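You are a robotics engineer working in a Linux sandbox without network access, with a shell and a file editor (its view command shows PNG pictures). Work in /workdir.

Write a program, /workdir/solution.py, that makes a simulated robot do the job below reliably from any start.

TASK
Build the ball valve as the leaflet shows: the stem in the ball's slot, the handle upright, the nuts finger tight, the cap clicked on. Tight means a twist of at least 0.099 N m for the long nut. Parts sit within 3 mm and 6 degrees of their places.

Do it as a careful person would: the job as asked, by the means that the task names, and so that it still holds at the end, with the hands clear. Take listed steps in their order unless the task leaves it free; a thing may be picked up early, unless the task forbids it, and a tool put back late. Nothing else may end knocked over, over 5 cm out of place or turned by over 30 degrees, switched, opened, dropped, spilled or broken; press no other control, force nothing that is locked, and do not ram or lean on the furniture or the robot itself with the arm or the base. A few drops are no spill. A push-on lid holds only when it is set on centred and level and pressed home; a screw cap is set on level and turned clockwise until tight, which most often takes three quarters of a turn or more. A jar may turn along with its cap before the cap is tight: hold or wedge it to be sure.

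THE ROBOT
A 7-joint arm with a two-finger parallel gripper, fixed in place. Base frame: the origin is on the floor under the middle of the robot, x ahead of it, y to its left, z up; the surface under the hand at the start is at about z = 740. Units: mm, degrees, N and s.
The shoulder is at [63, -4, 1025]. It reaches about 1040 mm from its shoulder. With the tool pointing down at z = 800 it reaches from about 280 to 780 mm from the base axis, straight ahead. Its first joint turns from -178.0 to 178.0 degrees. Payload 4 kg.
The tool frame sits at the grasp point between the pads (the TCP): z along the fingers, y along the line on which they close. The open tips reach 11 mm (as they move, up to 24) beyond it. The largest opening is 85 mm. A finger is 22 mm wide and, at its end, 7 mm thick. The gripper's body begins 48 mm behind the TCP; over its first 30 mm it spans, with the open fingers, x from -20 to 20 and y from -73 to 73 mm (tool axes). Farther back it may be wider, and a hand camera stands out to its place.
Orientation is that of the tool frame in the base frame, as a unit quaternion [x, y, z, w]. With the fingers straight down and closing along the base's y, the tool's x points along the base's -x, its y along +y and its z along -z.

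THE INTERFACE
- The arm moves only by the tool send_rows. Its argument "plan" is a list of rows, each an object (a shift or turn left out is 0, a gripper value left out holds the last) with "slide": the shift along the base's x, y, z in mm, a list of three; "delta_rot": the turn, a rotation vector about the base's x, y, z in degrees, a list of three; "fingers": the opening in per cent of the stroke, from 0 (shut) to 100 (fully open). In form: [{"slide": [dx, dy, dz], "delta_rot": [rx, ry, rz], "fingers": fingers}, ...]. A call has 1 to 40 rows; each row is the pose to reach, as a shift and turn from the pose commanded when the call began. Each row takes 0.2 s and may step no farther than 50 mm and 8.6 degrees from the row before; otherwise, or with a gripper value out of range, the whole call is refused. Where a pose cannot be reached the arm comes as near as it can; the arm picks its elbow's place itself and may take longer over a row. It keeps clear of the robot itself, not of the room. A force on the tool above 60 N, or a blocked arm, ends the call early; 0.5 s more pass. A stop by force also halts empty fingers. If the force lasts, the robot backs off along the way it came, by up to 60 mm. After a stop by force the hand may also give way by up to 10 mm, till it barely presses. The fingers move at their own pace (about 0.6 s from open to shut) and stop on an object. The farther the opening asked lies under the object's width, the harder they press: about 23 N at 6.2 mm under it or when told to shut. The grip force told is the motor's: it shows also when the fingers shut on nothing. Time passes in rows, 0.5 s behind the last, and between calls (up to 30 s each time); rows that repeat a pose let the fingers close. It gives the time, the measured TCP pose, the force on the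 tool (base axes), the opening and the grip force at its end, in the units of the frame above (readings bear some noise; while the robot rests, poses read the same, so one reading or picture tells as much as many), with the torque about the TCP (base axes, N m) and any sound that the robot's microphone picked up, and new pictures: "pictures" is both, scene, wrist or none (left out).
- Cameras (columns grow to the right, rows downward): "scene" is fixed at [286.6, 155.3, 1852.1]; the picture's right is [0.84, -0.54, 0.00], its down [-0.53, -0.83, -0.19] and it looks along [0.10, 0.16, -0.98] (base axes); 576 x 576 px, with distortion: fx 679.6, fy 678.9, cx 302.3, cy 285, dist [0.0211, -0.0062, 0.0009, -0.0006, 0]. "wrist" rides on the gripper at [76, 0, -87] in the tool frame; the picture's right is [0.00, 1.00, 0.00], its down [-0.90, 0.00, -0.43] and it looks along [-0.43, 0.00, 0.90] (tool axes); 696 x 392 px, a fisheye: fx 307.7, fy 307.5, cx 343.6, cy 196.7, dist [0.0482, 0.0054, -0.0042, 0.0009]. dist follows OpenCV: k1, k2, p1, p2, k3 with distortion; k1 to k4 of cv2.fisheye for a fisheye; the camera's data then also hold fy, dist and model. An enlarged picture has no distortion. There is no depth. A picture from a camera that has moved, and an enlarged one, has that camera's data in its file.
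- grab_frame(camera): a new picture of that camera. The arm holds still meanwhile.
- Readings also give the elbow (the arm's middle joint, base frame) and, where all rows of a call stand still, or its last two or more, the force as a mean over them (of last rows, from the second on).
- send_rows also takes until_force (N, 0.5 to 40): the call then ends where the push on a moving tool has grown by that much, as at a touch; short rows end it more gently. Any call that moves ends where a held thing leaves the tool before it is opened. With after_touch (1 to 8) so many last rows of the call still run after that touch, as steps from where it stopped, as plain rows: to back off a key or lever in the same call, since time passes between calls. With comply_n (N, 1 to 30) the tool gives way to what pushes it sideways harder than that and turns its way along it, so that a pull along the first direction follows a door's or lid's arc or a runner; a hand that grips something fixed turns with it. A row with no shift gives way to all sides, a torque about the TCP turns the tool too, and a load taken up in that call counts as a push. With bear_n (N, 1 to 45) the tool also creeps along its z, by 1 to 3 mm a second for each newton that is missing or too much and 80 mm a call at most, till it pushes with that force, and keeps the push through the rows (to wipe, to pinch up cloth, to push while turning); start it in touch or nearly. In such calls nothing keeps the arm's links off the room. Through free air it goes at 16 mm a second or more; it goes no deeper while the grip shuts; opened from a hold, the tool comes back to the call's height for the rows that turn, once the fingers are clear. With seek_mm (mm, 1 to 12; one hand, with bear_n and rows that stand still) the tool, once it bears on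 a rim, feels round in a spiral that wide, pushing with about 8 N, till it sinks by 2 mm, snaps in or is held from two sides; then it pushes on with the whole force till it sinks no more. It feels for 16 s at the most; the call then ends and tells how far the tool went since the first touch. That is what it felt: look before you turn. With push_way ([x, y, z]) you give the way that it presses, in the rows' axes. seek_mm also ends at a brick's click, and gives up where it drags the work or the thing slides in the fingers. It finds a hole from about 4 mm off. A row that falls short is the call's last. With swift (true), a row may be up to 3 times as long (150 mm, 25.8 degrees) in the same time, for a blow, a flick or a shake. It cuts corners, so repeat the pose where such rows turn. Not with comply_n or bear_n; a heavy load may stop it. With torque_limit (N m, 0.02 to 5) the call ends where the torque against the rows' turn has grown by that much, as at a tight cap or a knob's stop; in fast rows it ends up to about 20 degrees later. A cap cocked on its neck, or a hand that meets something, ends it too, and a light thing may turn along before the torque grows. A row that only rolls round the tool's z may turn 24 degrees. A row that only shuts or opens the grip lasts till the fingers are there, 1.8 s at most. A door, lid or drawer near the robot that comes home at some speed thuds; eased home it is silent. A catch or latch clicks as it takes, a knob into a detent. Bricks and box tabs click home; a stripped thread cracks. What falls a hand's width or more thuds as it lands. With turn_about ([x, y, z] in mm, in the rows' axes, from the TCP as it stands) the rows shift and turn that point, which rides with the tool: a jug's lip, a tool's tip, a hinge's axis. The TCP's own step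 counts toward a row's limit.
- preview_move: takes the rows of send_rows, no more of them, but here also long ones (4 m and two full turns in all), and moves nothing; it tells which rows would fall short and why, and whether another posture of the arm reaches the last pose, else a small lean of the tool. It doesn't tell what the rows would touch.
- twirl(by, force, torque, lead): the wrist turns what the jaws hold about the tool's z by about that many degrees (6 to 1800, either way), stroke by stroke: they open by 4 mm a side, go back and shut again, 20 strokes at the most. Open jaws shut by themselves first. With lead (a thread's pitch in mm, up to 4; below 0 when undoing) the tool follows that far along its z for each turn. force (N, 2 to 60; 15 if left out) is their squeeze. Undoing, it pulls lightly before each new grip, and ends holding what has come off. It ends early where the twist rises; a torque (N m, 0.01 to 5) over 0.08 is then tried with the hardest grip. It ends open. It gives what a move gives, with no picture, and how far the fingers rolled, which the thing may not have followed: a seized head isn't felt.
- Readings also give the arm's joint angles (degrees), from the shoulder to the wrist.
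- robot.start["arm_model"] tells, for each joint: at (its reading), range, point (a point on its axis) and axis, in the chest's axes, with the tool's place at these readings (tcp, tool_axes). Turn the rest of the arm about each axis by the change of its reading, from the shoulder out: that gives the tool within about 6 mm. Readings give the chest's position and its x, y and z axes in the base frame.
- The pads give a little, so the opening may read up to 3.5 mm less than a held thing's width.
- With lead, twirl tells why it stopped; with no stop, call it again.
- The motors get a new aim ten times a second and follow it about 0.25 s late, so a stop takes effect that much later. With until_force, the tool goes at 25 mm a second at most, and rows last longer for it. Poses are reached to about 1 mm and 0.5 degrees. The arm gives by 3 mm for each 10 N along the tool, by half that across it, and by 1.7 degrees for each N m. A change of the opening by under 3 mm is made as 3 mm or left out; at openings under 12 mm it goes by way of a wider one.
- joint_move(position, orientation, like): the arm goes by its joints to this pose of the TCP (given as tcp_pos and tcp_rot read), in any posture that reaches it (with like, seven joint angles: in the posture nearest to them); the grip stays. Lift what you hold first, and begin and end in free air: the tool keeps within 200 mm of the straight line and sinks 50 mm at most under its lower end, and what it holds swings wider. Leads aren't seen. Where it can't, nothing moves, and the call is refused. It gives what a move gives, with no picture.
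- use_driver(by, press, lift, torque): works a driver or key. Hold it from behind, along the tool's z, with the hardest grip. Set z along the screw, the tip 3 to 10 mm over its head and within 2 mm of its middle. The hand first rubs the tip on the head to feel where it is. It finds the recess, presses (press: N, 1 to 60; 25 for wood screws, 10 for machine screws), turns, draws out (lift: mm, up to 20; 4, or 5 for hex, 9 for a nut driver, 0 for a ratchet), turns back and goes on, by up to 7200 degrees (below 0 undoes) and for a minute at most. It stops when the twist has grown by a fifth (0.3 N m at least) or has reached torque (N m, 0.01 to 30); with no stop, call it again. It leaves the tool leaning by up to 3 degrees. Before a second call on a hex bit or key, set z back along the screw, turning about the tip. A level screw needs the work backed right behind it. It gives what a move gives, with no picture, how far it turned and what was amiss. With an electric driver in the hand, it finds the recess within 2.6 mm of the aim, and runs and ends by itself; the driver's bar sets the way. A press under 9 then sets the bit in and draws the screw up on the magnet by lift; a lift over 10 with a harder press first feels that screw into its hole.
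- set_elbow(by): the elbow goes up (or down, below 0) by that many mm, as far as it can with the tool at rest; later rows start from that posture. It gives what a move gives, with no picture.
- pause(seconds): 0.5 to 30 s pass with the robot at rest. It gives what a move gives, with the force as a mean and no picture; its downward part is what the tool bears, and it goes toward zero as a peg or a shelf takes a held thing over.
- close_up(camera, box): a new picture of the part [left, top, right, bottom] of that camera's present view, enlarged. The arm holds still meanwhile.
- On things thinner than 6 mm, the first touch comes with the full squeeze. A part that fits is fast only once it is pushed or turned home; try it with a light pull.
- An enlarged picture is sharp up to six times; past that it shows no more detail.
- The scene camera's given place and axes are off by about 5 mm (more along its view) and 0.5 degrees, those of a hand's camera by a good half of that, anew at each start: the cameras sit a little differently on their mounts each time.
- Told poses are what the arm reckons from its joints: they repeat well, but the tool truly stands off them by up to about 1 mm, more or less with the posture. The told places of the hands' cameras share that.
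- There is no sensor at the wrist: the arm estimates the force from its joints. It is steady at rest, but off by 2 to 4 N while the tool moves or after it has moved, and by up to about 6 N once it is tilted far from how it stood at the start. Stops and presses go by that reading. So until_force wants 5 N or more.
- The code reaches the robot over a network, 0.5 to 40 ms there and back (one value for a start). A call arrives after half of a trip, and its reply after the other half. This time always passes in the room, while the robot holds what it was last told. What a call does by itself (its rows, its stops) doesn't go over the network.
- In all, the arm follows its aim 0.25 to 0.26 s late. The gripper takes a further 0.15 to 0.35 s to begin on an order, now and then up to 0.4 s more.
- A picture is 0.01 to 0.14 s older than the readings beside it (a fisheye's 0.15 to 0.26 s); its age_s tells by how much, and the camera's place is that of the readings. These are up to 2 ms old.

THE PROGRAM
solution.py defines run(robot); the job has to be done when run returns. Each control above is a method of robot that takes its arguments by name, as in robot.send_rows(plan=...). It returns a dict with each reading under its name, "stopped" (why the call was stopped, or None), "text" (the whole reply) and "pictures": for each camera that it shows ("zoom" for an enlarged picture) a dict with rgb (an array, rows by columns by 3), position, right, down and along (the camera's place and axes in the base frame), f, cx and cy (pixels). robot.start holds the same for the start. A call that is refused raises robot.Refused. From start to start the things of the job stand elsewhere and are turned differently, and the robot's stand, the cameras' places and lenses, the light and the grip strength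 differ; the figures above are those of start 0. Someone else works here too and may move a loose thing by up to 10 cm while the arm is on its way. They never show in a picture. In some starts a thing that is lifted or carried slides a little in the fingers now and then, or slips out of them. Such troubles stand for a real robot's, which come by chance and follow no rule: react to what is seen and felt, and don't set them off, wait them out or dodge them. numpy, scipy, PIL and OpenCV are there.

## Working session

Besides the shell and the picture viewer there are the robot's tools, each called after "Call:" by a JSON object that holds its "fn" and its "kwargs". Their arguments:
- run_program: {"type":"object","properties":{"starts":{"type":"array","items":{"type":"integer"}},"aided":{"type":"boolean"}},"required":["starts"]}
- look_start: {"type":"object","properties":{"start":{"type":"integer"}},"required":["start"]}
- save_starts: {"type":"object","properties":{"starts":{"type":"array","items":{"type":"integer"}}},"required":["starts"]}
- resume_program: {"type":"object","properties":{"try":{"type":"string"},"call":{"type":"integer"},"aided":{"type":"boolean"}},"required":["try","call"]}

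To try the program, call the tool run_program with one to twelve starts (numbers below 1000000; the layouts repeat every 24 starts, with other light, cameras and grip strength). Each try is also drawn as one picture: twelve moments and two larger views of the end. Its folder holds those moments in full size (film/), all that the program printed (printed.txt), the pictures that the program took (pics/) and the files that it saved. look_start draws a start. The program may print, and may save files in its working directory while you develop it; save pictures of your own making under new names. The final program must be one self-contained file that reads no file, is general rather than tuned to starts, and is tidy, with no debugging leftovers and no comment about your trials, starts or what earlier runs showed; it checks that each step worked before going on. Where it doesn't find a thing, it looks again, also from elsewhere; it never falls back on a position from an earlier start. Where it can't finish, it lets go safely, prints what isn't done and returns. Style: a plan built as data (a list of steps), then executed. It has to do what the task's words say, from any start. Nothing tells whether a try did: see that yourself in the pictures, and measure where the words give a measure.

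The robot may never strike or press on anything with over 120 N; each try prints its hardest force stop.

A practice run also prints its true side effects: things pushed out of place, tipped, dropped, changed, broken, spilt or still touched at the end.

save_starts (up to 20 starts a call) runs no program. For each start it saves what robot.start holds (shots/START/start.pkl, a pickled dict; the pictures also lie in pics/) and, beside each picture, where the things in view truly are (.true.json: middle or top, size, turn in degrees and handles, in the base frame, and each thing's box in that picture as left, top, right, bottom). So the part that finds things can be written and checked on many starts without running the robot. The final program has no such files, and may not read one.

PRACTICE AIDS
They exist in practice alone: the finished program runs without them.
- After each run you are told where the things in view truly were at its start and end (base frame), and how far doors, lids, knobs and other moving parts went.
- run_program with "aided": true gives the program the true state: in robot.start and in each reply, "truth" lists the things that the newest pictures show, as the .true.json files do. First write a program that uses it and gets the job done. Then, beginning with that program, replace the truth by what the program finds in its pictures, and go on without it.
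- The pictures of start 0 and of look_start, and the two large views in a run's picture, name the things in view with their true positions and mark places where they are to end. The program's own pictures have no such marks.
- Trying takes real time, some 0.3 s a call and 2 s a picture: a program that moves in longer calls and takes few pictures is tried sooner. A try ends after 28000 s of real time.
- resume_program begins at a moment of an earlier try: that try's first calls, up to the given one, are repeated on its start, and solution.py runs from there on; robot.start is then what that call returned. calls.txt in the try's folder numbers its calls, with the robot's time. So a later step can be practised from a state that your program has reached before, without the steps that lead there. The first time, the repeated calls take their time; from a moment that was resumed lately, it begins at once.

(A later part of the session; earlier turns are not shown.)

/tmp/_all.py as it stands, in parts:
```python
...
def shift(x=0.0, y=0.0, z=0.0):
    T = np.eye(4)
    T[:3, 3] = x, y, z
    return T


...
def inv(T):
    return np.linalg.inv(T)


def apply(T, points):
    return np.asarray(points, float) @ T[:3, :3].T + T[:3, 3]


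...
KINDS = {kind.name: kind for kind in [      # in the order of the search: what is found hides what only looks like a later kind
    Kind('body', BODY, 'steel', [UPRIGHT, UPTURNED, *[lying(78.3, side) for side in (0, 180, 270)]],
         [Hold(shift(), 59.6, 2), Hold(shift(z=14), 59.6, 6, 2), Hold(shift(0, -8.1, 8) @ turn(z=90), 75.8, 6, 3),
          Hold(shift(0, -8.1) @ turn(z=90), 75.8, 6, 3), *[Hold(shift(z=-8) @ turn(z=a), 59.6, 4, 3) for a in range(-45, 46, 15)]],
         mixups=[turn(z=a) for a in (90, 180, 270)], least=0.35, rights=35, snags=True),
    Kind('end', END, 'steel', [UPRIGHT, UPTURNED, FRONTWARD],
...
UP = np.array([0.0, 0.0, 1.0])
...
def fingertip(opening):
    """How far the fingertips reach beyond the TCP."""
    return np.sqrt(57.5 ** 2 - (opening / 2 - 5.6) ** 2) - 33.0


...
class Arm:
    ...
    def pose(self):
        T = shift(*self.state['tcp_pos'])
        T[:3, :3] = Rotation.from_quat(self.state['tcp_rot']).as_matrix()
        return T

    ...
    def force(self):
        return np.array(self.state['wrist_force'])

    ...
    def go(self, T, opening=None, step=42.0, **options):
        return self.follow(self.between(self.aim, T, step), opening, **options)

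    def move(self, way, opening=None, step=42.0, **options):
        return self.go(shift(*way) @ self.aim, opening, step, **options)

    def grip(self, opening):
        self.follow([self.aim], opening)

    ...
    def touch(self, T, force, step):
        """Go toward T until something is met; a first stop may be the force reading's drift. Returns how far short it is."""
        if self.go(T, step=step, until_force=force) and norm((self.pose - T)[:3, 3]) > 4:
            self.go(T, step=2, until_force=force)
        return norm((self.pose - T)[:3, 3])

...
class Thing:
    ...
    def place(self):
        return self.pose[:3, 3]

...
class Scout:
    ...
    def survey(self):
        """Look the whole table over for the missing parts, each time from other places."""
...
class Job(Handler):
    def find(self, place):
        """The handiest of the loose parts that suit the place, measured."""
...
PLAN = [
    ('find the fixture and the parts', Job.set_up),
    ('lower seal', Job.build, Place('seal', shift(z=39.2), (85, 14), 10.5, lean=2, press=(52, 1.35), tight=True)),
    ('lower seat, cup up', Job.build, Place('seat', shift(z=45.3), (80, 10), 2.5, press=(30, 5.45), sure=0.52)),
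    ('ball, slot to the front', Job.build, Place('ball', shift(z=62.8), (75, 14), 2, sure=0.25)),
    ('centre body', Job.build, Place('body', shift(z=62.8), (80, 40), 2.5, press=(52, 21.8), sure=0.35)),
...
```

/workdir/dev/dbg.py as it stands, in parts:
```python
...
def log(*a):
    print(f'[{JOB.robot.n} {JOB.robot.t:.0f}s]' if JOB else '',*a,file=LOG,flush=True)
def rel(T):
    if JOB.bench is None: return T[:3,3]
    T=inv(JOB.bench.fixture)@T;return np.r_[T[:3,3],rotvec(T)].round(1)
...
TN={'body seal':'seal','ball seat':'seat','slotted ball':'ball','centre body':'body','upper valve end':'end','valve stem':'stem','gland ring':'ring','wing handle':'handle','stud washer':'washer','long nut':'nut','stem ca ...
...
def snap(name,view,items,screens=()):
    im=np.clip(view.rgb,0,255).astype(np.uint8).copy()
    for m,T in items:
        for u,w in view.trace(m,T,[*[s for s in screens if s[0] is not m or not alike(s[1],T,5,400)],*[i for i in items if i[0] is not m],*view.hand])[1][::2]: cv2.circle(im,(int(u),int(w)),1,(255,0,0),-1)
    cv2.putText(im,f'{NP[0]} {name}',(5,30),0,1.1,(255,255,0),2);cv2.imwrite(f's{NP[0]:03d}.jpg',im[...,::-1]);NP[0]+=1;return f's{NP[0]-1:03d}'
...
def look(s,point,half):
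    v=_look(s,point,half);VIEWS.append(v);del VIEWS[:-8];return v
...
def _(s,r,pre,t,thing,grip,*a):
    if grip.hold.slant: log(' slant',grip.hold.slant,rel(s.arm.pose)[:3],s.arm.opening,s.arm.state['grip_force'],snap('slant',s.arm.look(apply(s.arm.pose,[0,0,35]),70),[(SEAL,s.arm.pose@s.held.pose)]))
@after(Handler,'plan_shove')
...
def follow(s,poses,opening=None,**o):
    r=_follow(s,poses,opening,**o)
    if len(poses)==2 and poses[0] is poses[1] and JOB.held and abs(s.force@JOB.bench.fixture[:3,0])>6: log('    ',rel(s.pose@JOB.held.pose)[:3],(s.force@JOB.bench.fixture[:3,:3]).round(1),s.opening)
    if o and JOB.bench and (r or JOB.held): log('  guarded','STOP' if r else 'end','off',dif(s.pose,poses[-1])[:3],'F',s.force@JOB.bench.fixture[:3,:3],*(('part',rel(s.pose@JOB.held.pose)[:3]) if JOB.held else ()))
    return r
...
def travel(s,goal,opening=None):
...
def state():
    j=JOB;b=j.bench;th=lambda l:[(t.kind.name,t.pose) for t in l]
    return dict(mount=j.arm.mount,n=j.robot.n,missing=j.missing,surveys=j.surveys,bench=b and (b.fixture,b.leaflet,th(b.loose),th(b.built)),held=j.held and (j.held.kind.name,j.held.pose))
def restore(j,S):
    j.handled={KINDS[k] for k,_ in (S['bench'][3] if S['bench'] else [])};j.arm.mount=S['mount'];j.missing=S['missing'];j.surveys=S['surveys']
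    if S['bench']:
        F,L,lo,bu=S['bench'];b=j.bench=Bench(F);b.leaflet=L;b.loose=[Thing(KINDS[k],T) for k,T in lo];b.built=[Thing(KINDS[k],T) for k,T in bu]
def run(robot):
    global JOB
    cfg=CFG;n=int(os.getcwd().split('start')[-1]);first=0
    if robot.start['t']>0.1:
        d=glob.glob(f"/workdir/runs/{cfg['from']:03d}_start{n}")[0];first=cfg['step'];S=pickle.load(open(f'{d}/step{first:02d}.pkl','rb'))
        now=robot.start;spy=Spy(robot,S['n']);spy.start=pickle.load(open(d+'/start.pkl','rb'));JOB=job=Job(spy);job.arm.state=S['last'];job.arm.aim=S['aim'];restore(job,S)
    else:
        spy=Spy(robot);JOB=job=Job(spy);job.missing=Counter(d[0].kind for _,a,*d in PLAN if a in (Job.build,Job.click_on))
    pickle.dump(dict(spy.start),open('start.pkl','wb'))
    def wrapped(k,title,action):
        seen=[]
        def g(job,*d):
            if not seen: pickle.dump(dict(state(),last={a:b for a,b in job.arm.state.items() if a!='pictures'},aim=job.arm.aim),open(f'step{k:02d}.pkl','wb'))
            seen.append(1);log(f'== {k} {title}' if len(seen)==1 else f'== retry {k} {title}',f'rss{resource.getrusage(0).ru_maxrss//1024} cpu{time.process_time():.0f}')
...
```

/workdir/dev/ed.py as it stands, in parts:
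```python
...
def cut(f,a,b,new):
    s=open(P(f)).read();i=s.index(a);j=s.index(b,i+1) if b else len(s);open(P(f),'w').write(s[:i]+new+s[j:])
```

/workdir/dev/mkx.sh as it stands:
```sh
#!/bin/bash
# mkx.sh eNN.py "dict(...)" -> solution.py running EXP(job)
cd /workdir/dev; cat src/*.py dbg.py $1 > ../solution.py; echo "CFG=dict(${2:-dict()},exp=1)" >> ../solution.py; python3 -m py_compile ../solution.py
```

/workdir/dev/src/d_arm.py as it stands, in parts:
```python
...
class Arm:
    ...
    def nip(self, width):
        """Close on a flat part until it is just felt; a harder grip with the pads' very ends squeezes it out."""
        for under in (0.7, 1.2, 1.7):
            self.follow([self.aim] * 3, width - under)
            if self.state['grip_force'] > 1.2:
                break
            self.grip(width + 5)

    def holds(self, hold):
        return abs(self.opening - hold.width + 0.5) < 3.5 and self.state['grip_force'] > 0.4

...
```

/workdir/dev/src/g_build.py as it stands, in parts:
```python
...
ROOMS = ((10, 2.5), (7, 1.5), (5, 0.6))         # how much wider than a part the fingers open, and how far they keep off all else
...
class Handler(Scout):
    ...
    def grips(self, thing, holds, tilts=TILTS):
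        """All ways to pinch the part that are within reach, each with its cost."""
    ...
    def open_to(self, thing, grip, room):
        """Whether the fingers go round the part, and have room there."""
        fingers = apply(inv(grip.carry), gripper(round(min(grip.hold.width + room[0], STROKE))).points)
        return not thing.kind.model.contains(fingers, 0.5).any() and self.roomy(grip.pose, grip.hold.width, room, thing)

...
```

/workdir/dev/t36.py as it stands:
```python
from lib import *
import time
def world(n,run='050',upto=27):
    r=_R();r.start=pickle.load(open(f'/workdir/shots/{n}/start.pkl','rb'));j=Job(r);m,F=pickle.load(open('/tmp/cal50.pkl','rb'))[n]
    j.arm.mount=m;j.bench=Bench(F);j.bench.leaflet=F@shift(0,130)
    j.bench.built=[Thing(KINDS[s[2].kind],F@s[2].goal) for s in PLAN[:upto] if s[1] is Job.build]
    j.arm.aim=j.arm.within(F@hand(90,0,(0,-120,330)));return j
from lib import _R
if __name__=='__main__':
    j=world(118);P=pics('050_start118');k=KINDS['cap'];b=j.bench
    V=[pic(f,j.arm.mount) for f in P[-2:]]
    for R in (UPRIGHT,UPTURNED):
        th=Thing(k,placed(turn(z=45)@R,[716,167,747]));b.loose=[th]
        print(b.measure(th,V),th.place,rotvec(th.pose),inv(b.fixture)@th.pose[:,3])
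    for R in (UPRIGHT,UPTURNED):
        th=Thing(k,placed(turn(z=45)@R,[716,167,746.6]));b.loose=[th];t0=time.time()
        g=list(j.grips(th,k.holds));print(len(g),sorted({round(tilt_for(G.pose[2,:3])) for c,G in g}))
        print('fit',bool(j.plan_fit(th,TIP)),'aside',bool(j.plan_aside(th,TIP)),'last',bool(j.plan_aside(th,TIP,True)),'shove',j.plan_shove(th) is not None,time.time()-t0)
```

```bash
cd /workdir/dev; python3 - <<'E'
s=open('dbg.py').read()
s=s.replace("job.arm.state=S['last'];job.arm.aim=S['aim'];restore(job,S)","job.arm.state=S['last'] or now;job.arm.aim=job.arm.pose if S['aim'] is None else S['aim'];restore(job,S)")
open('dbg.py','w').write(s)
E
cat > adopt.py <<'E'
"""adopt.py START STEP CALL: make a step file for a clean run 050 so the dbg harness can resume it"""
from t36 import *
import sys,shutil
n,step,call=map(int,sys.argv[1:4]);j=world(n,upto=step);b=j.bench;d=f'/workdir/runs/050_start{n}'
shutil.copy(f'/workdir/shots/{n}/start.pkl',d+'/start.pkl')
miss=Counter(s[2].kind for s in PLAN[step:] if s[1] in (Job.build,Job.click_on))
pickle.dump(dict(mount=j.arm.mount,n=call,missing=miss,surveys=0,bench=(b.fixture,b.leaflet,[],[(t.kind.name,t.pose) for t in b.built]),held=None,last=None,aim=None),open(f'{d}/step{step:02d}.pkl','wb'))
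E
cat > e23.py <<'E'

def EXP(job):
    arm=job.arm;b=job.bench;F=b.fixture;kind=KINDS['washer'];place=PLAN[12][2]
    job.survey();job.handled.add(kind)
    def st(n): 
        return f"{n} op{arm.opening} g{arm.state['grip_force']} Fz{arm.force[2]:.0f} tip{rel(arm.pose)[2]-fingertip(arm.opening):.1f}"
    for v in CFG['variants']:
        job.searches=0;th=job.find(place);p0=th.place.copy()
        holds=[h for h in kind.holds if h.shaky and abs(h.frame[1,3]-v.get('y',0))<.1]
        opts=sorted(((c,g) for c,g in job.grips(th,holds) if job.open_to(th,g,ROOMS[0])),key=lambda o:o[0])
        if not opts: log('no grip');break
        g=opts[0][1];pose=g.pose;w=g.hold.width;tr=[]
        job.travel(pose@shift(z=-45),w+10);arm.touch(shift(z=2)@pose,9,5);tr.append(st('near'))
        arm.go(shift(z=-v['dip'])@pose,w+5,step=3);tr.append(st('down'))
        for under in v['unders']:
            arm.follow([arm.aim]*3,w-under);tr.append(st(f'u{under}'))
            if arm.state['grip_force']>v.get('felt',1.2): break
            arm.grip(w+5)
        if 'ease' in v: arm.go(shift(z=v['ease'])@pose,step=1);tr.append(st('ease'))
        arm.go(shift(z=4)@pose,step=v.get('step',4));tr.append(st('up4'))
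        arm.go(shift(z=20)@pose,step=13);tr.append(st('up20'));ok=arm.holds(g.hold)
        pic=arm.look(apply(arm.pose,[0,0,24]),25);t=[x for x in job.robot.truth if TN.get(x['name'])=='washer' and x['centre'][2]<800]
        log('TRY',v,'OK' if ok else 'FAIL',' | '.join(tr),[(apply(inv(arm.pose),x['centre']).round(1),x['tilt']) for x in t],snap('w',pic,[]))
        if ok: arm.go(shift(z=0.5)@pose,step=8)
        arm.grip(w+10);arm.go(pose@shift(z=-45))
E
grep -n "close_up" ../runs/050_start112/calls.txt | sed -n '/^5[2-6]/p' | tr '\n' ' '
```

```text
522:522 811.8 s close_up 525:525 823.5 s close_up 534:534 836.2 s close_up 537:537 839.3 s close_up 540:540 842.4 s close_up 543:543 846.1 s close_up 546:546 849.5 s close_up 549:549 852.8 s close_up 552:552 855.9 s close_up 555:555 859.1 s close_up 559:559 896.0 s close_up 562:562 899.8 s close_up 566:566 913.1 s close_up 
```

Call:
{"fn": "save_starts", "kwargs": {"starts": [108,112]}}

```text
shots/108: start.pkl, pics/000_scene.true.json, pics/000_wrist.true.json
shots/112: start.pkl, pics/000_scene.true.json, pics/000_wrist.true.json
```

```bash
cd /workdir/dev; python3 adopt.py 112 12 555; U="unders=(.7,1.2,1.7)"; ./mkx.sh e23.py "{'from':50,'step':12,'variants':[dict(dip=3.5,$U),dict(dip=3.5,$U),dict(dip=3.5,$U),dict(dip=5,$U),dict(dip=5,$U),dict(dip=2,$U),dict(dip=2,$U),dict(dip=3.5,unders=(.3,.7,1.2)),dict(dip=3.5,unders=(1.2,1.7)),dict(dip=3.5,unders=(2,)),dict(dip=3.5,unders=(3,)),dict(dip=3.5,step=1,$U),dict(dip=6.5,$U),dict(dip=6.5,$U)]}"; tail -1 ../solution.py | cut -c1-100
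```

```text
CFG=dict({'from':50,'step':12,'variants':[dict(dip=3.5,unders=(.7,1.2,1.7)),dict(dip=3.5,unders=(.7,
```

Call:
{"fn": "resume_program", "kwargs": {"try": "050_start112", "call": 555, "aided": true}}

```text
start 112: the program ran to its end; ended at 1228 s after 269 calls; force stops 0; side effects: none; picture: runs/053_start112/film.png
truly, at the start (base frame, mm): body seal middle [278.0, 599.0, 755.0], turned -42.0 degrees; body seal middle [220.0, 658.0, 755.0], turned -47.0 degrees; ball seat middle [512.0, 458.0, 746.0], turned 119.0 degrees; ball seat middle [148.0, 531.0, 745.0], turned -34.0 degrees; slotted ball middle [165.0, 353.0, 756.0], turned 61.0 degrees; centre body middle [267.0, 282.0, 763.0], turned -70.0 degrees; upper valve end middle [79.0, 597.0, 755.0], turned 142.0 degrees; stud washer middle [523.0, 368.0, 755.0], turned -45.0 degrees; stud washer middle [565.0, 261.0, 747.0], turned -33.0 degrees; stud washer middle [589.0, 235.0, 747.0], turned -47.0 degrees; stud washer middle [629.0, 262.0, 755.0], turned -45.0 degrees; valve stem middle [401.0, 250.0, 752.0], turned -45.0 degrees; gland ring middle [441.0, 216.0, 757.0], turned -45.0 degrees; wing handle middle [478.0, 180.0, 781.0], turned -45.0 degrees; long nut middle [533.0, 300.0, 752.0], turned 134.0 degrees; long nut middle [398.0, 297.0, 750.0], turned 143.0 degrees
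truly, at the end (base frame, mm): body seal middle [364.0, 435.0, 779.0], turned -19.0 degrees; centre body middle [362.0, 431.0, 804.0], turned -45.0 degrees; upper valve end middle [365.0, 435.0, 836.0], turned 135.0 degrees; stud washer middle [406.0, 435.0, 838.0], turned -71.0 degrees; stud washer middle [364.0, 476.0, 838.0], turned -35.0 degrees; stud washer middle [608.0, 227.0, 747.0], turned -50.0 degrees; stud washer middle [323.0, 435.0, 838.0], turned -55.0 degrees; valve stem middle [333.0, 403.0, 802.0], turned -45.0 degrees; gland ring middle [441.0, 216.0, 757.0], turned -45.0 degrees; wing handle middle [478.0, 180.0, 781.0], turned -45.0 degrees; long nut middle [533.0, 300.0, 752.0], turned 134.0 degrees; long nut middle [398.0, 297.0, 750.0], turned 142.0 degrees; long nut middle [566.0, 430.0, 746.0], turned 90.0 degrees; long nut middle [411.0, 334.0, 746.0], turned 83.0 degrees; stem cap middle [515.0, 166.0, 754.0], turned -51.0 degrees; ball valve leaflet middle [609.0, 610.0, 873.0], turned -51.0 degrees
```

```bash
cd /workdir; d=$(ls -d runs/051*); grep "TRY\|no grip" $d/log.txt | cut -c1-420 | head -30
```

```text
ls: cannot access 'runs/051*': No such file or directory
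grep: /log.txt: No such file or directory
```

```bash
cd /workdir; ls -d runs/05*| tr '\n' ' '; echo; grep "TRY\|no grip" runs/053_start112/log.txt | cut -c1-420 | head -30
```

```text
runs/050_start108 runs/050_start109 runs/050_start110 runs/050_start111 runs/050_start112 runs/050_start113 runs/050_start114 runs/050_start115 runs/050_start116 runs/050_start117 runs/050_start118 runs/050_start119 runs/053_start112 
[595 941s] TRY {'dip': 3.5, 'unders': (0.7, 1.2, 1.7)} OK near op27.2 g0.0 Fz0 tip8.4 | down op22.3 g0.8 Fz5 tip5.5 | u0.7 op16.7 g10.6 Fz0 tip5.8 | up4 op16.7 g10.3 Fz-1 tip9.8 | up20 op16.7 g10.5 Fz-0 tip25.7 [(array([-0.4, -0.2, 23.2]), 0)] s002
[612 962s] TRY {'dip': 3.5, 'unders': (0.7, 1.2, 1.7)} FAIL near op27.5 g0.1 Fz-0 tip7.9 | down op22.9 g0.6 Fz4 tip5.5 | u0.7 op16.4 g8.4 Fz5 tip5.7 | up4 op17.3 g0.1 Fz-0 tip9.2 | up20 op17.3 g0.0 Fz-0 tip25.8 [(array([ 1. ,  2.5, 43.2]), 0)] s005
[628 982s] TRY {'dip': 3.5, 'unders': (0.7, 1.2, 1.7)} FAIL near op27.2 g0.0 Fz0 tip8.1 | down op22.9 g0.1 Fz6 tip5.7 | u0.7 op16.7 g9.7 Fz6 tip5.7 | up4 op16.7 g0.0 Fz-1 tip9.6 | up20 op16.7 g0.1 Fz-1 tip25.6 [(array([-0.2,  2. , 42.6]), 0)] s008
[644 1002s] TRY {'dip': 5, 'unders': (0.7, 1.2, 1.7)} FAIL near op27.2 g0.1 Fz-0 tip7.9 | down op22.3 g0.0 Fz9 tip5.8 | u0.7 op16.7 g11.0 Fz9 tip6.1 | up4 op16.4 g0.2 Fz-1 tip9.1 | up20 op16.4 g0.1 Fz0 tip25.7 [(array([ 0.4,  1.4, 43.1]), 0)] s011
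[660 1022s] TRY {'dip': 5, 'unders': (0.7, 1.2, 1.7)} OK near op27.5 g0.0 Fz0 tip7.5 | down op22.9 g0.1 Fz9 tip5.7 | u0.7 op16.4 g1.5 Fz2 tip5.7 | up4 op16.4 g1.0 Fz0 tip9.8 | up20 op16.4 g0.8 Fz-1 tip26.1 [(array([-0.3,  0.4, 23.1]), 0)] s014
[681 1049s] TRY {'dip': 2, 'unders': (0.7, 1.2, 1.7)} OK near op27.5 g0.0 Fz0 tip8.4 | down op22.9 g0.4 Fz4 tip5.7 | u0.7 op16.7 g0.2 Fz1 tip5.8 | u1.2 op16.4 g0.1 Fz-0 tip5.8 | u1.7 op16.4 g2.7 Fz0 tip5.8 | up4 op16.4 g2.9 Fz0 tip9.9 | up20 op16.4 g2.3 Fz-1 tip25.9 [(array([ 0.5,  0.6, 22.7]), 0)] s017
[698 1070s] TRY {'dip': 2, 'unders': (0.7, 1.2, 1.7)} FAIL near op28.1 g0.0 Fz-0 tip8.1 | down op22.9 g0.5 Fz4 tip5.6 | u0.7 op16.4 g9.3 Fz3 tip5.8 | up4 op16.7 g0.1 Fz-0 tip9.8 | up20 op16.7 g0.1 Fz-0 tip26.2 [(array([ 0.1,  1.7, 43.1]), 0)] s020
[718 1095s] TRY {'dip': 3.5, 'unders': (0.3, 0.7, 1.2)} OK near op27.5 g0.1 Fz-0 tip7.5 | down op22.9 g0.1 Fz5 tip5.5 | u0.3 op17.3 g1.2 Fz6 tip5.8 | u0.7 op16.7 g0.1 Fz-0 tip5.9 | u1.2 op16.4 g1.3 Fz-0 tip5.9 | up4 op16.4 g1.7 Fz-1 tip9.4 | up20 op16.4 g2.3 Fz-1 tip25.4 [(array([ 0.2, -0.2, 23.1]), 0)] s023
[735 1116s] TRY {'dip': 3.5, 'unders': (1.2, 1.7)} FAIL near op27.2 g0.1 Fz-0 tip7.8 | down op22.3 g0.0 Fz6 tip5.7 | u1.2 op16.4 g10.5 Fz6 tip6.0 | up4 op16.4 g0.1 Fz-0 tip9.3 | up20 op16.4 g0.0 Fz-0 tip25.8 [(array([-0. ,  2.2, 42.9]), 0)] s026
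[751 1136s] TRY {'dip': 3.5, 'unders': (2,)} OK near op27.5 g0.1 Fz-0 tip7.6 | down op22.9 g0.4 Fz6 tip5.4 | u2 op16.7 g15.9 Fz6 tip5.7 | up4 op16.7 g15.8 Fz-0 tip9.9 | up20 op16.7 g16.8 Fz-0 tip25.8 [(array([ 0.1,  0.7, 22.8]), 0)] s029
[768 1157s] TRY {'dip': 3.5, 'unders': (3,)} FAIL near op27.2 g0.0 Fz-1 tip7.6 | down op22.0 g0.0 Fz4 tip5.4 | u3 op16.4 g17.4 Fz5 tip6.0 | up4 op10.1 g0.0 Fz-0 tip9.8 | up20 op14.8 g0.0 Fz-1 tip26.0 [(array([ 1.4,  3.9, 43.1]), 0)] s032
[784 1178s] TRY {'dip': 3.5, 'step': 1, 'unders': (0.7, 1.2, 1.7)} OK near op27.5 g0.1 Fz1 tip8.4 | down op22.3 g0.0 Fz6 tip5.7 | u0.7 op16.4 g11.0 Fz5 tip5.5 | up4 op16.4 g11.0 Fz-1 tip9.4 | up20 op16.4 g10.1 Fz-1 tip26.1 [(array([ 0.3,  0.2, 23.4]), 0)] s035
[805 1204s] TRY {'dip': 6.5, 'unders': (0.7, 1.2, 1.7)} OK near op26.8 g0.1 Fz-0 tip7.7 | down op23.2 g0.2 Fz10 tip5.6 | u0.7 op16.4 g0.2 Fz1 tip5.8 | u1.2 op16.4 g0.0 Fz-0 tip5.8 | u1.7 op16.4 g1.7 Fz-0 tip5.8 | up4 op16.4 g2.0 Fz-0 tip9.4 | up20 op16.4 g2.1 Fz-1 tip26.0 [(array([-0.5,  0.4, 23.1]), 0)] s038
[822 1226s] TRY {'dip': 6.5, 'unders': (0.7, 1.2, 1.7)} FAIL near op27.2 g0.1 Fz-0 tip8.0 | down op22.3 g0.4 Fz10 tip5.4 | u0.7 op16.4 g11.4 Fz11 tip5.9 | up4 op16.4 g0.1 Fz-1 tip9.4 | up20 op16.4 g0.0 Fz-1 tip26.2 [(array([ 1.2,  2.5, 43.5]), 0)] s041
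```

```bash
cd /workdir/dev; cat > e23.py <<'E'

def EXP(job):
    arm=job.arm;b=job.bench;F=b.fixture;kind=KINDS['washer'];place=PLAN[12][2]
    job.survey();job.handled.add(kind)
    def st(n): 
        return f"{n} o{arm.opening} g{arm.state['grip_force']} F{arm.force[2]:.0f} t{rel(arm.pose)[2]-fingertip(arm.opening):.1f}"
    for v in CFG['variants']:
        job.searches=0;th=job.find(place);p0=th.place.copy()
        holds=[h for h in kind.holds if h.shaky and abs(h.frame[1,3]-v.get('y',0))<.1]
        opts=sorted(((c,g) for c,g in job.grips(th,holds) if job.open_to(th,g,ROOMS[0])),key=lambda o:o[0])
        if not opts: log('no grip');break
        g=opts[0][1];pose=g.pose;w=g.hold.width;tr=[]
        job.travel(pose@shift(z=-45),w+10);arm.touch(shift(z=2)@pose,9,5)
        arm.go(shift(z=-v['dip'])@pose,w+5,step=3);tr.append(st('dn'))
        if 'ease' in v: arm.move(UP*((arm.pose-arm.aim)[2,3]-v['ease']),step=3);tr.append(st('ez'))
        under=v['u']
        for _ in range(5):
            arm.follow([arm.aim]*3,w-under);tr.append(st(f'u{under:.1f}'));f=arm.state['grip_force']
            if 1.2<f<v.get('most',99) or _==4: break
            under+=0.5*(f<=1.2)-v.get('less',0)*(f>1.2)
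            arm.grip(w+5)
        arm.go(shift(z=4)@pose,step=4);tr.append(st('up'))
        arm.go(shift(z=25)@pose,step=13);ok=arm.holds(g.hold)
        if ok: arm.move(F[:3,1]*-40,step=20);arm.move(F[:3,1]*40,step=20);ok=arm.holds(g.hold);tr.append(f"g{arm.state['grip_force']}")
        log('TRY',v['n'],'OK' if ok else 'FAIL',' | '.join(tr))
        if ok: arm.go(shift(z=0.5)@pose,step=8)
        arm.grip(w+10);arm.go(pose@shift(z=-45))
E
./mkx.sh e23.py "{'from':50,'step':12,'variants':[dict(n='A',dip=3.5,u=.7,most=6),dict(n='B',dip=3.5,u=1.7,ease=.7),dict(n='C',dip=3.5,u=1.7,ease=0),dict(n='D',dip=3.5,u=1.2,ease=1.5,most=6,less=.3)]*7}"
```

```text
(no output)
```

Call:
{"fn": "resume_program", "kwargs": {"try": "050_start112", "call": 555, "aided": true}}

```text
start 112: the program ran to its end; ended at 1664 s after 614 calls; force stops 1, the hardest at 60 N; side effects: none; picture: runs/054_start112/film.png
truly, at the start (base frame, mm): body seal middle [278.0, 599.0, 755.0], turned -42.0 degrees; body seal middle [220.0, 658.0, 755.0], turned -47.0 degrees; ball seat middle [512.0, 458.0, 746.0], turned 119.0 degrees; ball seat middle [148.0, 531.0, 745.0], turned -34.0 degrees; slotted ball middle [165.0, 353.0, 756.0], turned 61.0 degrees; centre body middle [267.0, 282.0, 763.0], turned -70.0 degrees; upper valve end middle [79.0, 597.0, 755.0], turned 142.0 degrees; stud washer middle [523.0, 368.0, 755.0], turned -45.0 degrees; stud washer middle [565.0, 261.0, 747.0], turned -33.0 degrees; stud washer middle [589.0, 235.0, 747.0], turned -47.0 degrees; stud washer middle [629.0, 262.0, 755.0], turned -45.0 degrees; valve stem middle [401.0, 250.0, 752.0], turned -45.0 degrees; gland ring middle [441.0, 216.0, 757.0], turned -45.0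 degrees; wing handle middle [478.0, 180.0, 781.0], turned -45.0 degrees; long nut middle [533.0, 300.0, 752.0], turned 134.0 degrees; long nut middle [398.0, 297.0, 750.0], turned 143.0 degrees
truly, at the end (base frame, mm): centre body middle [362.0, 431.0, 804.0], turned -45.0 degrees; upper valve end middle [365.0, 435.0, 836.0], turned 135.0 degrees; stud washer middle [406.0, 435.0, 838.0], turned -71.0 degrees; stud washer middle [364.0, 476.0, 838.0], turned -35.0 degrees; stud washer middle [618.0, 226.0, 747.0], turned -39.0 degrees; stud washer middle [323.0, 435.0, 838.0], turned -55.0 degrees; valve stem middle [333.0, 403.0, 802.0], turned -45.0 degrees; gland ring middle [441.0, 216.0, 757.0], turned -45.0 degrees; wing handle middle [478.0, 180.0, 781.0], turned -45.0 degrees; long nut middle [533.0, 300.0, 752.0], turned 134.0 degrees; long nut middle [398.0, 297.0, 750.0], turned 142.0 degrees; long nut middle [566.0, 430.0, 746.0], turned 90.0 degrees; long nut middle [411.0, 334.0, 746.0], turned 83.0 degrees; stem cap middle [515.0, 166.0, 754.0], turned -51.0 degrees; ball valve leaflet middle [609.0, 610.0, 873.0], turned -51.0 degrees
```

```bash
cd /workdir; cat dev/src/*.py > solution.py; d=$(ls -dt runs/*_start112 | head -1); echo $d; grep "TRY\|no grip" $d/log.txt | sed 's/^[^T]*TRY //' | sort -s -k1,1 | cut -c1-250 | head -30
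```

```text
runs/054_start112
A OK dn o22.3 g0.7 F4 t5.4 | u0.7 o16.7 g0.6 F5 t5.5 | u1.2 o16.4 g0.0 F0 t5.5 | u1.7 o16.4 g2.5 F0 t5.6 | up o16.4 g2.2 F1 t10.2 | g2.4
A OK dn o22.0 g0.0 F6 t5.8 | u0.7 o16.4 g0.8 F0 t5.7 | u1.2 o16.4 g0.1 F1 t5.7 | u1.7 o16.4 g2.6 F-0 t5.7 | up o16.4 g2.7 F-1 t10.1 | g2.3
A OK dn o22.9 g0.0 F8 t5.4 | u0.7 o16.7 g0.1 F6 t5.8 | u1.2 o16.0 g0.2 F-0 t5.8 | u1.7 o16.4 g1.5 F0 t5.8 | up o16.4 g1.5 F-2 t9.1 | g1.7
A OK dn o22.3 g0.5 F5 t5.6 | u0.7 o17.3 g2.2 F4 t5.7 | up o17.3 g1.2 F-1 t10.0 | g1.5
A OK dn o22.0 g0.0 F5 t5.6 | u0.7 o16.7 g1.1 F0 t5.8 | u1.2 o16.4 g0.4 F0 t5.8 | u1.7 o16.4 g2.2 F-0 t5.8 | up o16.4 g2.6 F-1 t9.4 | g2.2
A OK dn o22.9 g0.1 F5 t5.3 | u0.7 o17.3 g10.8 F4 t5.4 | u0.7 o16.4 g7.6 F-1 t5.4 | u0.7 o16.4 g0.6 F-2 t5.4 | u1.2 o16.4 g0.1 F-2 t5.4 | u1.7 o16.4 g2.8 F-2 t5.4 | up o16.4 g2.4 F-1 t10.3 | g1.8
A FAIL dn o22.3 g0.2 F4 t5.8 | u0.7 o17.3 g10.5 F5 t6.0 | u0.7 o16.4 g0.0 F-1 t8.4 | u1.2 o16.4 g0.0 F-1 t8.4 | u1.7 o15.7 g0.1 F-1 t8.3 | u2.2 o15.7 g0.0 F-1 t8.3 | up o15.7 g0.0 F0 t10.5
B FAIL dn o22.3 g0.1 F3 t5.8 | ez o22.3 g0.1 F1 t5.8 | u1.7 o14.4 g5.6 F6 t7.6 | up o15.7 g0.0 F-0 t9.9
B OK dn o22.3 g0.7 F5 t5.7 | ez o22.3 g0.7 F2 t5.7 | u1.7 o16.7 g11.1 F2 t5.7 | up o16.7 g11.2 F1 t9.5 | g3.8
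B OK dn o22.3 g0.1 F6 t5.6 | ez o22.0 g0.1 F3 t5.7 | u1.7 o16.4 g1.3 F3 t5.8 | up o16.4 g0.6 F-0 t8.7 | g1.1
B FAIL dn o23.2 g0.8 F5 t5.6 | ez o23.2 g0.7 F3 t5.6 | u1.7 o16.7 g9.6 F2 t5.9 | up o15.7 g0.2 F-1 t9.7
B FAIL dn o22.3 g0.1 F6 t5.6 | ez o22.3 g0.1 F2 t5.7 | u1.7 o15.1 g0.2 F-2 t7.3 | u2.2 o15.1 g0.1 F-1 t7.8 | u2.7 o14.4 g0.0 F-1 t7.8 | u3.2 o14.4 g0.1 F-1 t7.8 | u3.7 o13.1 g0.1 F-1 t8.1 | up o13.1 g0.0 F-2 t10.6
B FAIL dn o22.3 g0.3 F5 t5.7 | ez o22.3 g0.0 F3 t5.7 | u1.7 o15.7 g0.0 F1 t7.9 | u2.2 o15.7 g0.1 F0 t7.9 | u2.7 o14.4 g0.1 F0 t8.0 | u3.2 o14.4 g0.1 F0 t8.0 | u3.7 o13.1 g0.0 F0 t8.0 | up o13.7 g0.1 F1 t10.1
B FAIL dn o22.3 g0.1 F5 t5.8 | ez o22.3 g0.3 F3 t5.8 | u1.7 o15.7 g0.2 F1 t8.2 | u2.2 o15.7 g0.1 F0 t8.2 | u2.7 o14.4 g0.1 F-0 t8.2 | u3.2 o14.4 g0.0 F-0 t8.2 | u3.7 o13.7 g0.1 F-0 t8.2 | up o13.7 g0.1 F-0 t9.4
C OK dn o22.3 g0.3 F5 t5.8 | ez o22.3 g0.0 F1 t5.9 | u1.7 o16.7 g2.8 F1 t5.9 | up o16.7 g2.4 F0 t10.0 | g2.3
C FAIL dn o22.9 g0.2 F5 t5.8 | ez o22.9 g0.1 F0 t5.8 | u1.7 o16.0 g0.1 F4 t7.8 | u2.2 o14.8 g0.1 F-0 t7.8 | u2.7 o14.8 g0.0 F-0 t7.9 | u3.2 o14.0 g0.1 F-0 t7.9 | u3.7 o14.0 g0.0 F-0 t7.9 | up o14.0 g0.0 F-0 t9.3
C OK dn o21.2 g0.1 F7 t5.6 | ez o22.9 g0.0 F3 t5.6 | u1.7 o16.4 g3.4 F4 t5.6 | up o16.4 g3.2 F1 t8.9 | g3.5
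C FAIL dn o22.3 g1.2 F4 t5.4 | ez o22.3 g0.7 F1 t5.5 | u1.7 o16.0 g0.0 F1 t8.0 | u2.2 o14.8 g0.1 F0 t8.0 | u2.7 o14.8 g0.1 F-0 t8.0 | u3.2 o13.7 g0.1 F-0 t8.0 | u3.7 o13.7 g0.0 F-0 t8.0 | up o13.7 g0.0 F-1 t10.6
C FAIL dn o23.2 g1.0 F4 t5.5 | ez o22.9 g0.1 F-0 t5.6 | u1.7 o16.0 g0.0 F1 t8.0 | u2.2 o14.8 g0.1 F0 t7.9 | u2.7 o14.8 g0.1 F-0 t8.0 | u3.2 o14.0 g0.1 F0 t8.0 | u3.7 o14.0 g0.0 F0 t8.0 | up o14.0 g0.1 F-0 t9.9
C FAIL dn o22.3 g0.3 F5 t5.7 | ez o22.3 g0.3 F1 t5.8 | u1.7 o16.0 g0.1 F-1 t7.7 | u2.2 o15.1 g0.1 F-1 t7.8 | u2.7 o15.1 g0.1 F-1 t7.8 | u3.2 o14.0 g0.1 F-1 t7.9 | u3.7 o14.0 g0.0 F-1 t7.9 | up o14.0 g0.1 F-1 t10.0
C FAIL dn o22.9 g0.1 F4 t5.8 | ez o22.3 g0.0 F0 t5.8 | u1.7 o16.0 g0.6 F-0 t8.1 | u2.2 o15.1 g0.1 F-1 t7.3 | u2.7 o15.1 g0.1 F-1 t7.4 | u3.2 o14.0 g0.1 F-1 t7.8 | u3.7 o14.0 g0.1 F-1 t7.8 | up o14.0 g0.0 F-1 t9.6
D OK dn o22.9 g0.0 F6 t5.5 | ez o22.9 g0.1 F4 t5.5 | u1.2 o16.4 g9.3 F4 t5.9 | u0.9 o16.7 g0.1 F-0 t5.8 | u1.4 o16.4 g2.0 F-0 t5.8 | up o16.4 g1.9 F0 t10.3 | g2.2
D OK dn o22.0 g0.7 F5 t5.7 | ez o22.0 g0.1 F3 t5.7 | u1.2 o16.4 g11.4 F3 t5.8 | u0.9 o16.4 g10.4 F2 t6.0 | u0.6 o16.4 g9.2 F3 t6.1 | u0.3 o16.7 g0.1 F3 t5.7 | u0.8 o16.4 g10.4 F3 t5.9 | up o16.4 g10.0 F-1 t9.8 | g9.7
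D OK dn o22.3 g0.1 F3 t5.7 | ez o22.3 g0.2 F1 t5.7 | u1.2 o17.3 g2.3 F0 t5.6 | up o17.3 g1.9 F-2 t9.9 | g2.0
D FAIL dn o22.3 g0.6 F5 t5.9 | ez o22.3 g0.5 F2 t5.8 | u1.2 o16.4 g0.1 F-1 t7.7 | u1.7 o15.7 g0.0 F-1 t7.7 | u2.2 o15.7 g0.1 F-1 t7.6 | u2.7 o14.4 g0.1 F-1 t7.7 | u3.2 o14.4 g0.2 F-1 t7.7 | up o14.4 g0.1 F-2 t9.9
D OK dn o22.3 g0.0 F3 t5.5 | ez o22.9 g0.1 F3 t5.5 | u1.2 o16.4 g9.7 F3 t5.7 | u0.9 o16.7 g0.1 F-1 t5.7 | u1.4 o16.4 g2.3 F-1 t5.8 | up o16.4 g1.9 F1 t9.9 | g2.6
D FAIL dn o22.3 g0.0 F3 t5.6 | ez o22.3 g0.0 F1 t5.6 | u1.2 o16.4 g9.9 F2 t5.9 | u0.9 o16.4 g10.5 F3 t5.8 | u0.6 o16.4 g6.5 F3 t5.9 | u0.3 o17.3 g0.2 F3 t5.6 | u0.8 o16.4 g11.1 F3 t5.8 | up o17.3 g0.1 F-1 t10.7
D OK dn o23.2 g0.2 F5 t5.7 | ez o22.9 g0.5 F3 t5.7 | u1.2 o16.4 g1.4 F3 t5.8 | up o16.4 g1.4 F1 t9.4 | g1.2
```

```bash
cd /workdir; grep -A1 "   ! " runs/054_start112/log.txt | cut -c1-200 | head -12; cd dev; cat > /tmp/e.py <<'E'
from ed import *
cut('d_arm',"        for under in (0.7, 1.2, 1.7):","    def holds(","""        under = 0.7
        for tries in range(5, -1, -1):
            self.follow([self.aim] * 3, width - under)
            force = self.state['grip_force']
            under += 0.5 * (force <= 1.2)
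            if 1.2 < force < 6 or under > 2.5 or not tries:
                break
            self.grip(width + 5)

""")
E
PYTHONPATH=.:$PYTHONPATH python3 /tmp/e.py; sed -n '/def nip/,/def unwind/p' src/d_arm.py; cd ..; ls runs/050_start108/pics/*zoom.png | awk -F/ '{print $NF+0}' | sort -n | awk '$1>150 && $1<360' | tr '\n' ' '
```

```text
[668 1036s]    ! send_rows stopped in row 3: the held thing left the tool; the commanded pose is now the measured one J 
[676 1044s] TRY A OK dn o22.0 g0.0 F6 t5.8 | u0.7 o16.4 g0.8 F0 t5.7 | u1.2 o16.4 g0.1 F1 t5.7 | u1.7 o16.4 g2.6 F-0 t5.7 | up o16.4 g2.7 F-1 t10.1 | g2.3
--
[864 1281s]    ! send_rows stopped in row 2: the held thing left the tool; the commanded pose is now the measured one J 
[874 1293s] TRY C FAIL dn o22.3 g1.2 F4 t5.4 | ez o22.3 g0.7 F1 t5.5 | u1.7 o16.0 g0.0 F1 t8.0 | u2.2 o14.8 g0.1 F0 t8.0 | u2.7 o14.8 g0.1 F-0 t8.0 | u3.2 o13.7 g0.1 F-0 t8.0 | u3.7 o13.7 g0.0 F-0 t8.
--
[887 1310s]    ! send_rows stopped in row 2: the held thing left the tool; the commanded pose is now the measured one J 
[897 1322s] TRY D FAIL dn o22.3 g0.6 F5 t5.9 | ez o22.3 g0.5 F2 t5.8 | u1.2 o16.4 g0.1 F-1 t7.7 | u1.7 o15.7 g0.0 F-1 t7.7 | u2.2 o15.7 g0.1 F-1 t7.6 | u2.7 o14.4 g0.1 F-1 t7.7 | u3.2 o14.4 g0.2 F-1 t
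--
[909 1339s]    ! send_rows stopped in row 3: the held thing left the tool; the commanded pose is now the measured one J 
[917 1348s] TRY A OK dn o22.0 g0.0 F5 t5.6 | u0.7 o16.7 g1.1 F0 t5.8 | u1.2 o16.4 g0.4 F0 t5.8 | u1.7 o16.4 g2.2 F-0 t5.8 | up o16.4 g2.6 F-1 t9.4 | g2.2
--
    def nip(self, width):
        """Close on a flat part until it is just felt; a harder grip with the pads' very ends squeezes it out."""
        under = 0.7
        for tries in range(5, -1, -1):
            self.follow([self.aim] * 3, width - under)
            force = self.state['grip_force']
            under += 0.5 * (force <= 1.2)
            if 1.2 < force < 6 or under > 2.5 or not tries:
                break
            self.grip(width + 5)

    def holds(self, hold):
        return abs(self.opening - hold.width + 0.5) < 3.5 and self.state['grip_force'] > 0.4

    def unwind(self):
155 172 176 179 182 187 190 201 205 212 217 220 223 235 240 247 251 254 258 270 273 276 287 290 293 304 307 310 321 324 334 337 340 343 346 349 353 358 
```

```bash
cd /workdir; grep "   ! " runs/054_start112/log.txt | grep -v "held thing" | cut -c1-220 | head -3; n=$(grep -n "   ! " runs/054_start112/log.txt | grep -v "held thing" | head -1 | cut -d: -f1); sed -n "$n,\$p" runs/054_start112/log.txt | grep TRY | head -1 | cut -c1-200; cd dev; python3 - <<'E'
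s=open('e23.py').read()
s=s.replace("            arm.grip(w+5)\n","            arm.go(arm.pose,w+v.get('re',5)) if v.get('relax') else arm.grip(w+5)\n            under=max(under,v.get('then',0))\n")
open('e23.py','w').write(s)
E
./mkx.sh e23.py "{'from':50,'step':12,'variants':[dict(n='E',dip=3.5,u=.5,most=6,relax=1,then=1.2),dict(n='F',dip=4.5,u=.2,most=6,relax=1,then=1.5,re=3.2),dict(n='G',dip=3.5,u=.7,most=6,relax=1,then=1.2,re=3.2)]*10}"
```

```text
[1139 1628s]    ! send_rows stopped in row 3: the force on the tool passed its limit at 60 N (the readings are from after the stop); the commanded pose is now the measured one J 
[1149 1640s] TRY C FAIL dn o22.9 g0.1 F4 t5.8 | ez o22.3 g0.0 F0 t5.8 | u1.7 o16.0 g0.6 F-0 t8.1 | u2.2 o15.1 g0.1 F-1 t7.3 | u2.7 o15.1 g0.1 F-1 t7.4 | u3.2 o14.0 g0.1 F-1 t7.8 | u3.7 o14.0 g0.1 F-1 
```

Call:
{"fn": "resume_program", "kwargs": {"try": "050_start112", "call": 555, "aided": true}}

```text
start 112: the program ran to its end; ended at 1680 s after 619 calls; force stops 0; side effects: none; picture: runs/055_start112/film.png
truly, at the start (base frame, mm): body seal middle [278.0, 599.0, 755.0], turned -42.0 degrees; body seal middle [220.0, 658.0, 755.0], turned -47.0 degrees; ball seat middle [512.0, 458.0, 746.0], turned 119.0 degrees; ball seat middle [148.0, 531.0, 745.0], turned -34.0 degrees; slotted ball middle [165.0, 353.0, 756.0], turned 61.0 degrees; centre body middle [267.0, 282.0, 763.0], turned -70.0 degrees; upper valve end middle [79.0, 597.0, 755.0], turned 142.0 degrees; stud washer middle [523.0, 368.0, 755.0], turned -45.0 degrees; stud washer middle [565.0, 261.0, 747.0], turned -33.0 degrees; stud washer middle [589.0, 235.0, 747.0], turned -47.0 degrees; stud washer middle [629.0, 262.0, 755.0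], turned -45.0 degrees; valve stem middle [401.0, 250.0, 752.0], turned -45.0 degrees; gland ring middle [441.0, 216.0, 757.0], turned -45.0 degrees; wing handle middle [478.0, 180.0, 781.0], turned -45.0 degrees; long nut middle [533.0, 300.0, 752.0], turned 134.0 degrees; long nut middle [398.0, 297.0, 750.0], turned 143.0 degrees
truly, at the end (base frame, mm): centre body middle [362.0, 431.0, 804.0], turned -45.0 degrees; upper valve end middle [365.0, 435.0, 836.0], turned 135.0 degrees; stud washer middle [406.0, 435.0, 838.0], turned -71.0 degrees; stud washer middle [364.0, 476.0, 838.0], turned -35.0 degrees; stud washer middle [639.0, 239.0, 747.0], turned -5.0 degrees; stud washer middle [323.0, 435.0, 838.0], turned -55.0 degrees; valve stem middle [333.0, 403.0, 802.0], turned -45.0 degrees; gland ring middle [441.0, 216.0, 757.0], turned -45.0 degrees; wing handle middle [478.0, 180.0, 781.0], turned -45.0 degrees; long nut middle [533.0, 300.0, 752.0], turned 134.0 degrees; long nut middle [398.0, 297.0, 750.0], turned 142.0 degrees; long nut middle [566.0, 430.0, 746.0], turned 90.0 degrees; long nut middle [411.0, 334.0, 746.0], turned 83.0 degrees; stem cap middle [515.0, 166.0, 754.0], turned -51.0 degrees; ball valve leaflet middle [609.0, 610.0, 873.0], turned -51.0 degrees
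```

```bash
cd /workdir; cat dev/src/*.py > solution.py; d=$(ls -dt runs/*_start112 | head -1); echo $d; grep "TRY\|no grip" $d/log.txt | sed 's/^[^T]*TRY //; s/dn [^|]*| //' | sort -s -k1,1 | cut -c1-170 | head -32; grep "   ! " $d/log.txt | grep -v "held thing" | cut -c1-220 | head -3
```

```text
runs/055_start112
E FAIL u0.5 o16.4 g5.0 F6 t6.7 | up o17.3 g0.1 F-0 t9.4
E OK u0.5 o17.3 g0.8 F0 t5.8 | u1.2 o16.4 g0.9 F-0 t5.8 | u1.7 o16.4 g2.9 F-1 t5.8 | up o16.4 g1.8 F0 t9.2 | g2.7
E OK u0.5 o16.7 g1.6 F1 t5.6 | up o16.7 g1.6 F-2 t10.1 | g1.4
E OK u0.5 o17.3 g7.6 F6 t5.7 | u1.2 o16.7 g0.2 F-0 t5.7 | u1.7 o16.4 g1.5 F-0 t5.7 | up o16.4 g1.9 F0 t9.8 | g1.9
E OK u0.5 o16.4 g10.2 F5 t5.7 | u1.2 o16.4 g0.6 F1 t5.7 | u1.7 o16.4 g2.7 F0 t5.7 | up o16.4 g2.5 F-1 t9.9 | g2.5
E FAIL u0.5 o17.6 g0.4 F6 t5.6 | u1.2 o10.4 g0.0 F3 t8.0 | u1.7 o15.1 g0.1 F0 t8.0 | u2.2 o15.1 g0.1 F0 t8.0 | u2.7 o14.4 g0.0 F0 t8.0 | up o14.4 g0.1 F-1 t10.0
E OK u0.5 o16.7 g1.0 F4 t5.8 | u1.2 o16.7 g1.7 F-0 t6.0 | up o16.7 g1.3 F1 t10.3 | g1.4
E OK u0.5 o17.6 g0.6 F5 t5.8 | u1.2 o17.3 g1.6 F-0 t5.9 | up o17.3 g2.1 F-0 t10.3 | g1.9
E OK u0.5 o17.3 g0.0 F1 t5.9 | u1.2 o16.4 g1.2 F-0 t5.9 | u1.7 o16.4 g2.2 F1 t6.0 | up o16.4 g2.4 F0 t9.5 | g2.2
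E FAIL u0.5 o17.3 g10.7 F4 t6.0 | u1.2 o17.3 g1.1 F-1 t5.9 | u1.7 o16.4 g1.2 F0 t5.9 | u2.2 o15.1 g0.1 F3 t8.1 | u2.7 o15.1 g0.1 F1 t8.0 | up o15.1 g0.1 F0 t9.5
F FAIL u0.2 o16.7 g6.2 F7 t5.6 | u1.5 o16.4 g0.8 F0 t5.8 | u2.0 o15.7 g0.0 F-1 t8.0 | u2.5 o14.4 g0.0 F-2 t8.1 | u3.0 o14.4 g0.2 F-2 t8.1 | up o14.4 g0.0 F-1 t9.9
F OK u0.2 o16.4 g9.7 F7 t5.9 | u1.5 o16.4 g1.3 F0 t5.8 | up o16.4 g1.1 F0 t9.5 | g1.5
F FAIL u0.2 o16.4 g7.2 F6 t5.8 | u1.5 o16.4 g4.9 F1 t6.0 | up o14.4 g0.0 F1 t9.4
F FAIL u0.2 o16.4 g7.7 F7 t5.8 | u1.5 o16.4 g1.1 F0 t5.6 | u2.0 o14.8 g0.0 F-0 t8.1 | u2.5 o14.8 g0.2 F-1 t8.1 | u3.0 o14.0 g0.1 F-1 t8.1 | up o14.0 g0.1 F-0 t9.5
F FAIL u0.2 o16.4 g7.3 F6 t5.5 | u1.5 o16.4 g0.6 F1 t5.6 | u2.0 o15.7 g0.0 F1 t8.2 | u2.5 o14.8 g0.0 F-1 t8.2 | u3.0 o14.8 g0.0 F-1 t8.2 | up o14.8 g0.0 F-1 t9.5
F FAIL u0.2 o17.6 g10.9 F6 t5.9 | u1.5 o16.0 g0.1 F-0 t5.9 | u2.0 o16.4 g16.6 F-0 t5.9 | u2.0 o15.1 g0.1 F-1 t7.9 | u2.5 o15.1 g0.1 F-1 t8.0 | up o15.1 g0.1 F-1 t10.2
F FAIL u0.2 o17.3 g0.2 F6 t5.9 | u1.5 o16.7 g1.1 F1 t6.0 | u2.0 o10.4 g0.1 F3 t8.2 | u2.5 o14.4 g0.1 F-0 t8.2 | u3.0 o14.4 g0.0 F-1 t8.2 | up o14.4 g0.0 F-0 t10.2
F FAIL u0.2 o17.3 g0.5 F0 t5.8 | u1.5 o16.0 g0.0 F0 t8.3 | u2.0 o15.1 g0.0 F0 t8.2 | u2.5 o15.1 g0.1 F0 t8.2 | u3.0 o14.0 g0.1 F0 t8.2 | up o14.0 g0.0 F-3 t9.4
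F OK u0.2 o17.6 g1.3 F6 t5.8 | up o17.6 g1.7 F-1 t10.0 | g1.6
F OK u0.2 o17.6 g2.0 F8 t5.5 | up o17.6 g1.0 F-2 t9.7 | g0.8
G OK u0.7 o16.4 g1.3 F6 t5.8 | up o16.4 g1.9 F-1 t9.7 | g1.5
G FAIL u0.7 o16.7 g1.6 F6 t5.7 | up o16.4 g0.5 F-0 t10.1 | g0.1
G OK u0.7 o16.7 g0.0 F1 t5.7 | u1.2 o16.4 g1.1 F0 t5.8 | u1.7 o16.4 g3.1 F-0 t5.7 | up o16.4 g2.9 F-1 t9.7 | g3.1
G OK u0.7 o16.4 g11.1 F7 t5.9 | u1.2 o16.4 g8.8 F-0 t6.0 | u1.2 o16.4 g1.3 F-1 t6.0 | up o16.4 g1.5 F-2 t10.4 | g1.0
G FAIL u0.7 o16.7 g0.0 F-0 t7.9 | u1.2 o16.0 g0.1 F-0 t7.9 | u1.7 o16.0 g0.0 F-0 t7.9 | u2.2 o14.8 g0.0 F-0 t7.8 | u2.7 o14.8 g0.1 F-0 t7.8 | up o14.8 g0.1 F-0 t10.0
G FAIL u0.7 o17.6 g10.5 F6 t5.8 | u1.2 o17.3 g3.0 F1 t6.0 | up o16.0 g0.1 F-2 t10.2
G OK u0.7 o17.6 g2.0 F4 t5.6 | up o17.6 g1.9 F-1 t9.9 | g2.3
G OK u0.7 o16.4 g8.6 F5 t5.8 | u1.2 o16.4 g1.0 F0 t5.8 | u1.7 o16.4 g2.6 F0 t5.9 | up o16.4 g2.4 F-1 t9.4 | g3.1
G OK u0.7 o16.4 g1.1 F0 t5.7 | u1.2 o16.4 g0.0 F1 t5.8 | u1.7 o16.4 g2.4 F0 t5.9 | up o16.4 g2.2 F-1 t9.6 | g2.5
G FAIL u0.7 o16.4 g0.7 F3 t8.3 | u1.2 o16.7 g0.1 F2 t8.2 | u1.7 o16.0 g0.0 F1 t8.0 | u2.2 o14.8 g0.4 F0 t7.6 | u2.7 o15.1 g0.7 F1 t7.6 | up o14.8 g0.2 F-1 t8.2
```

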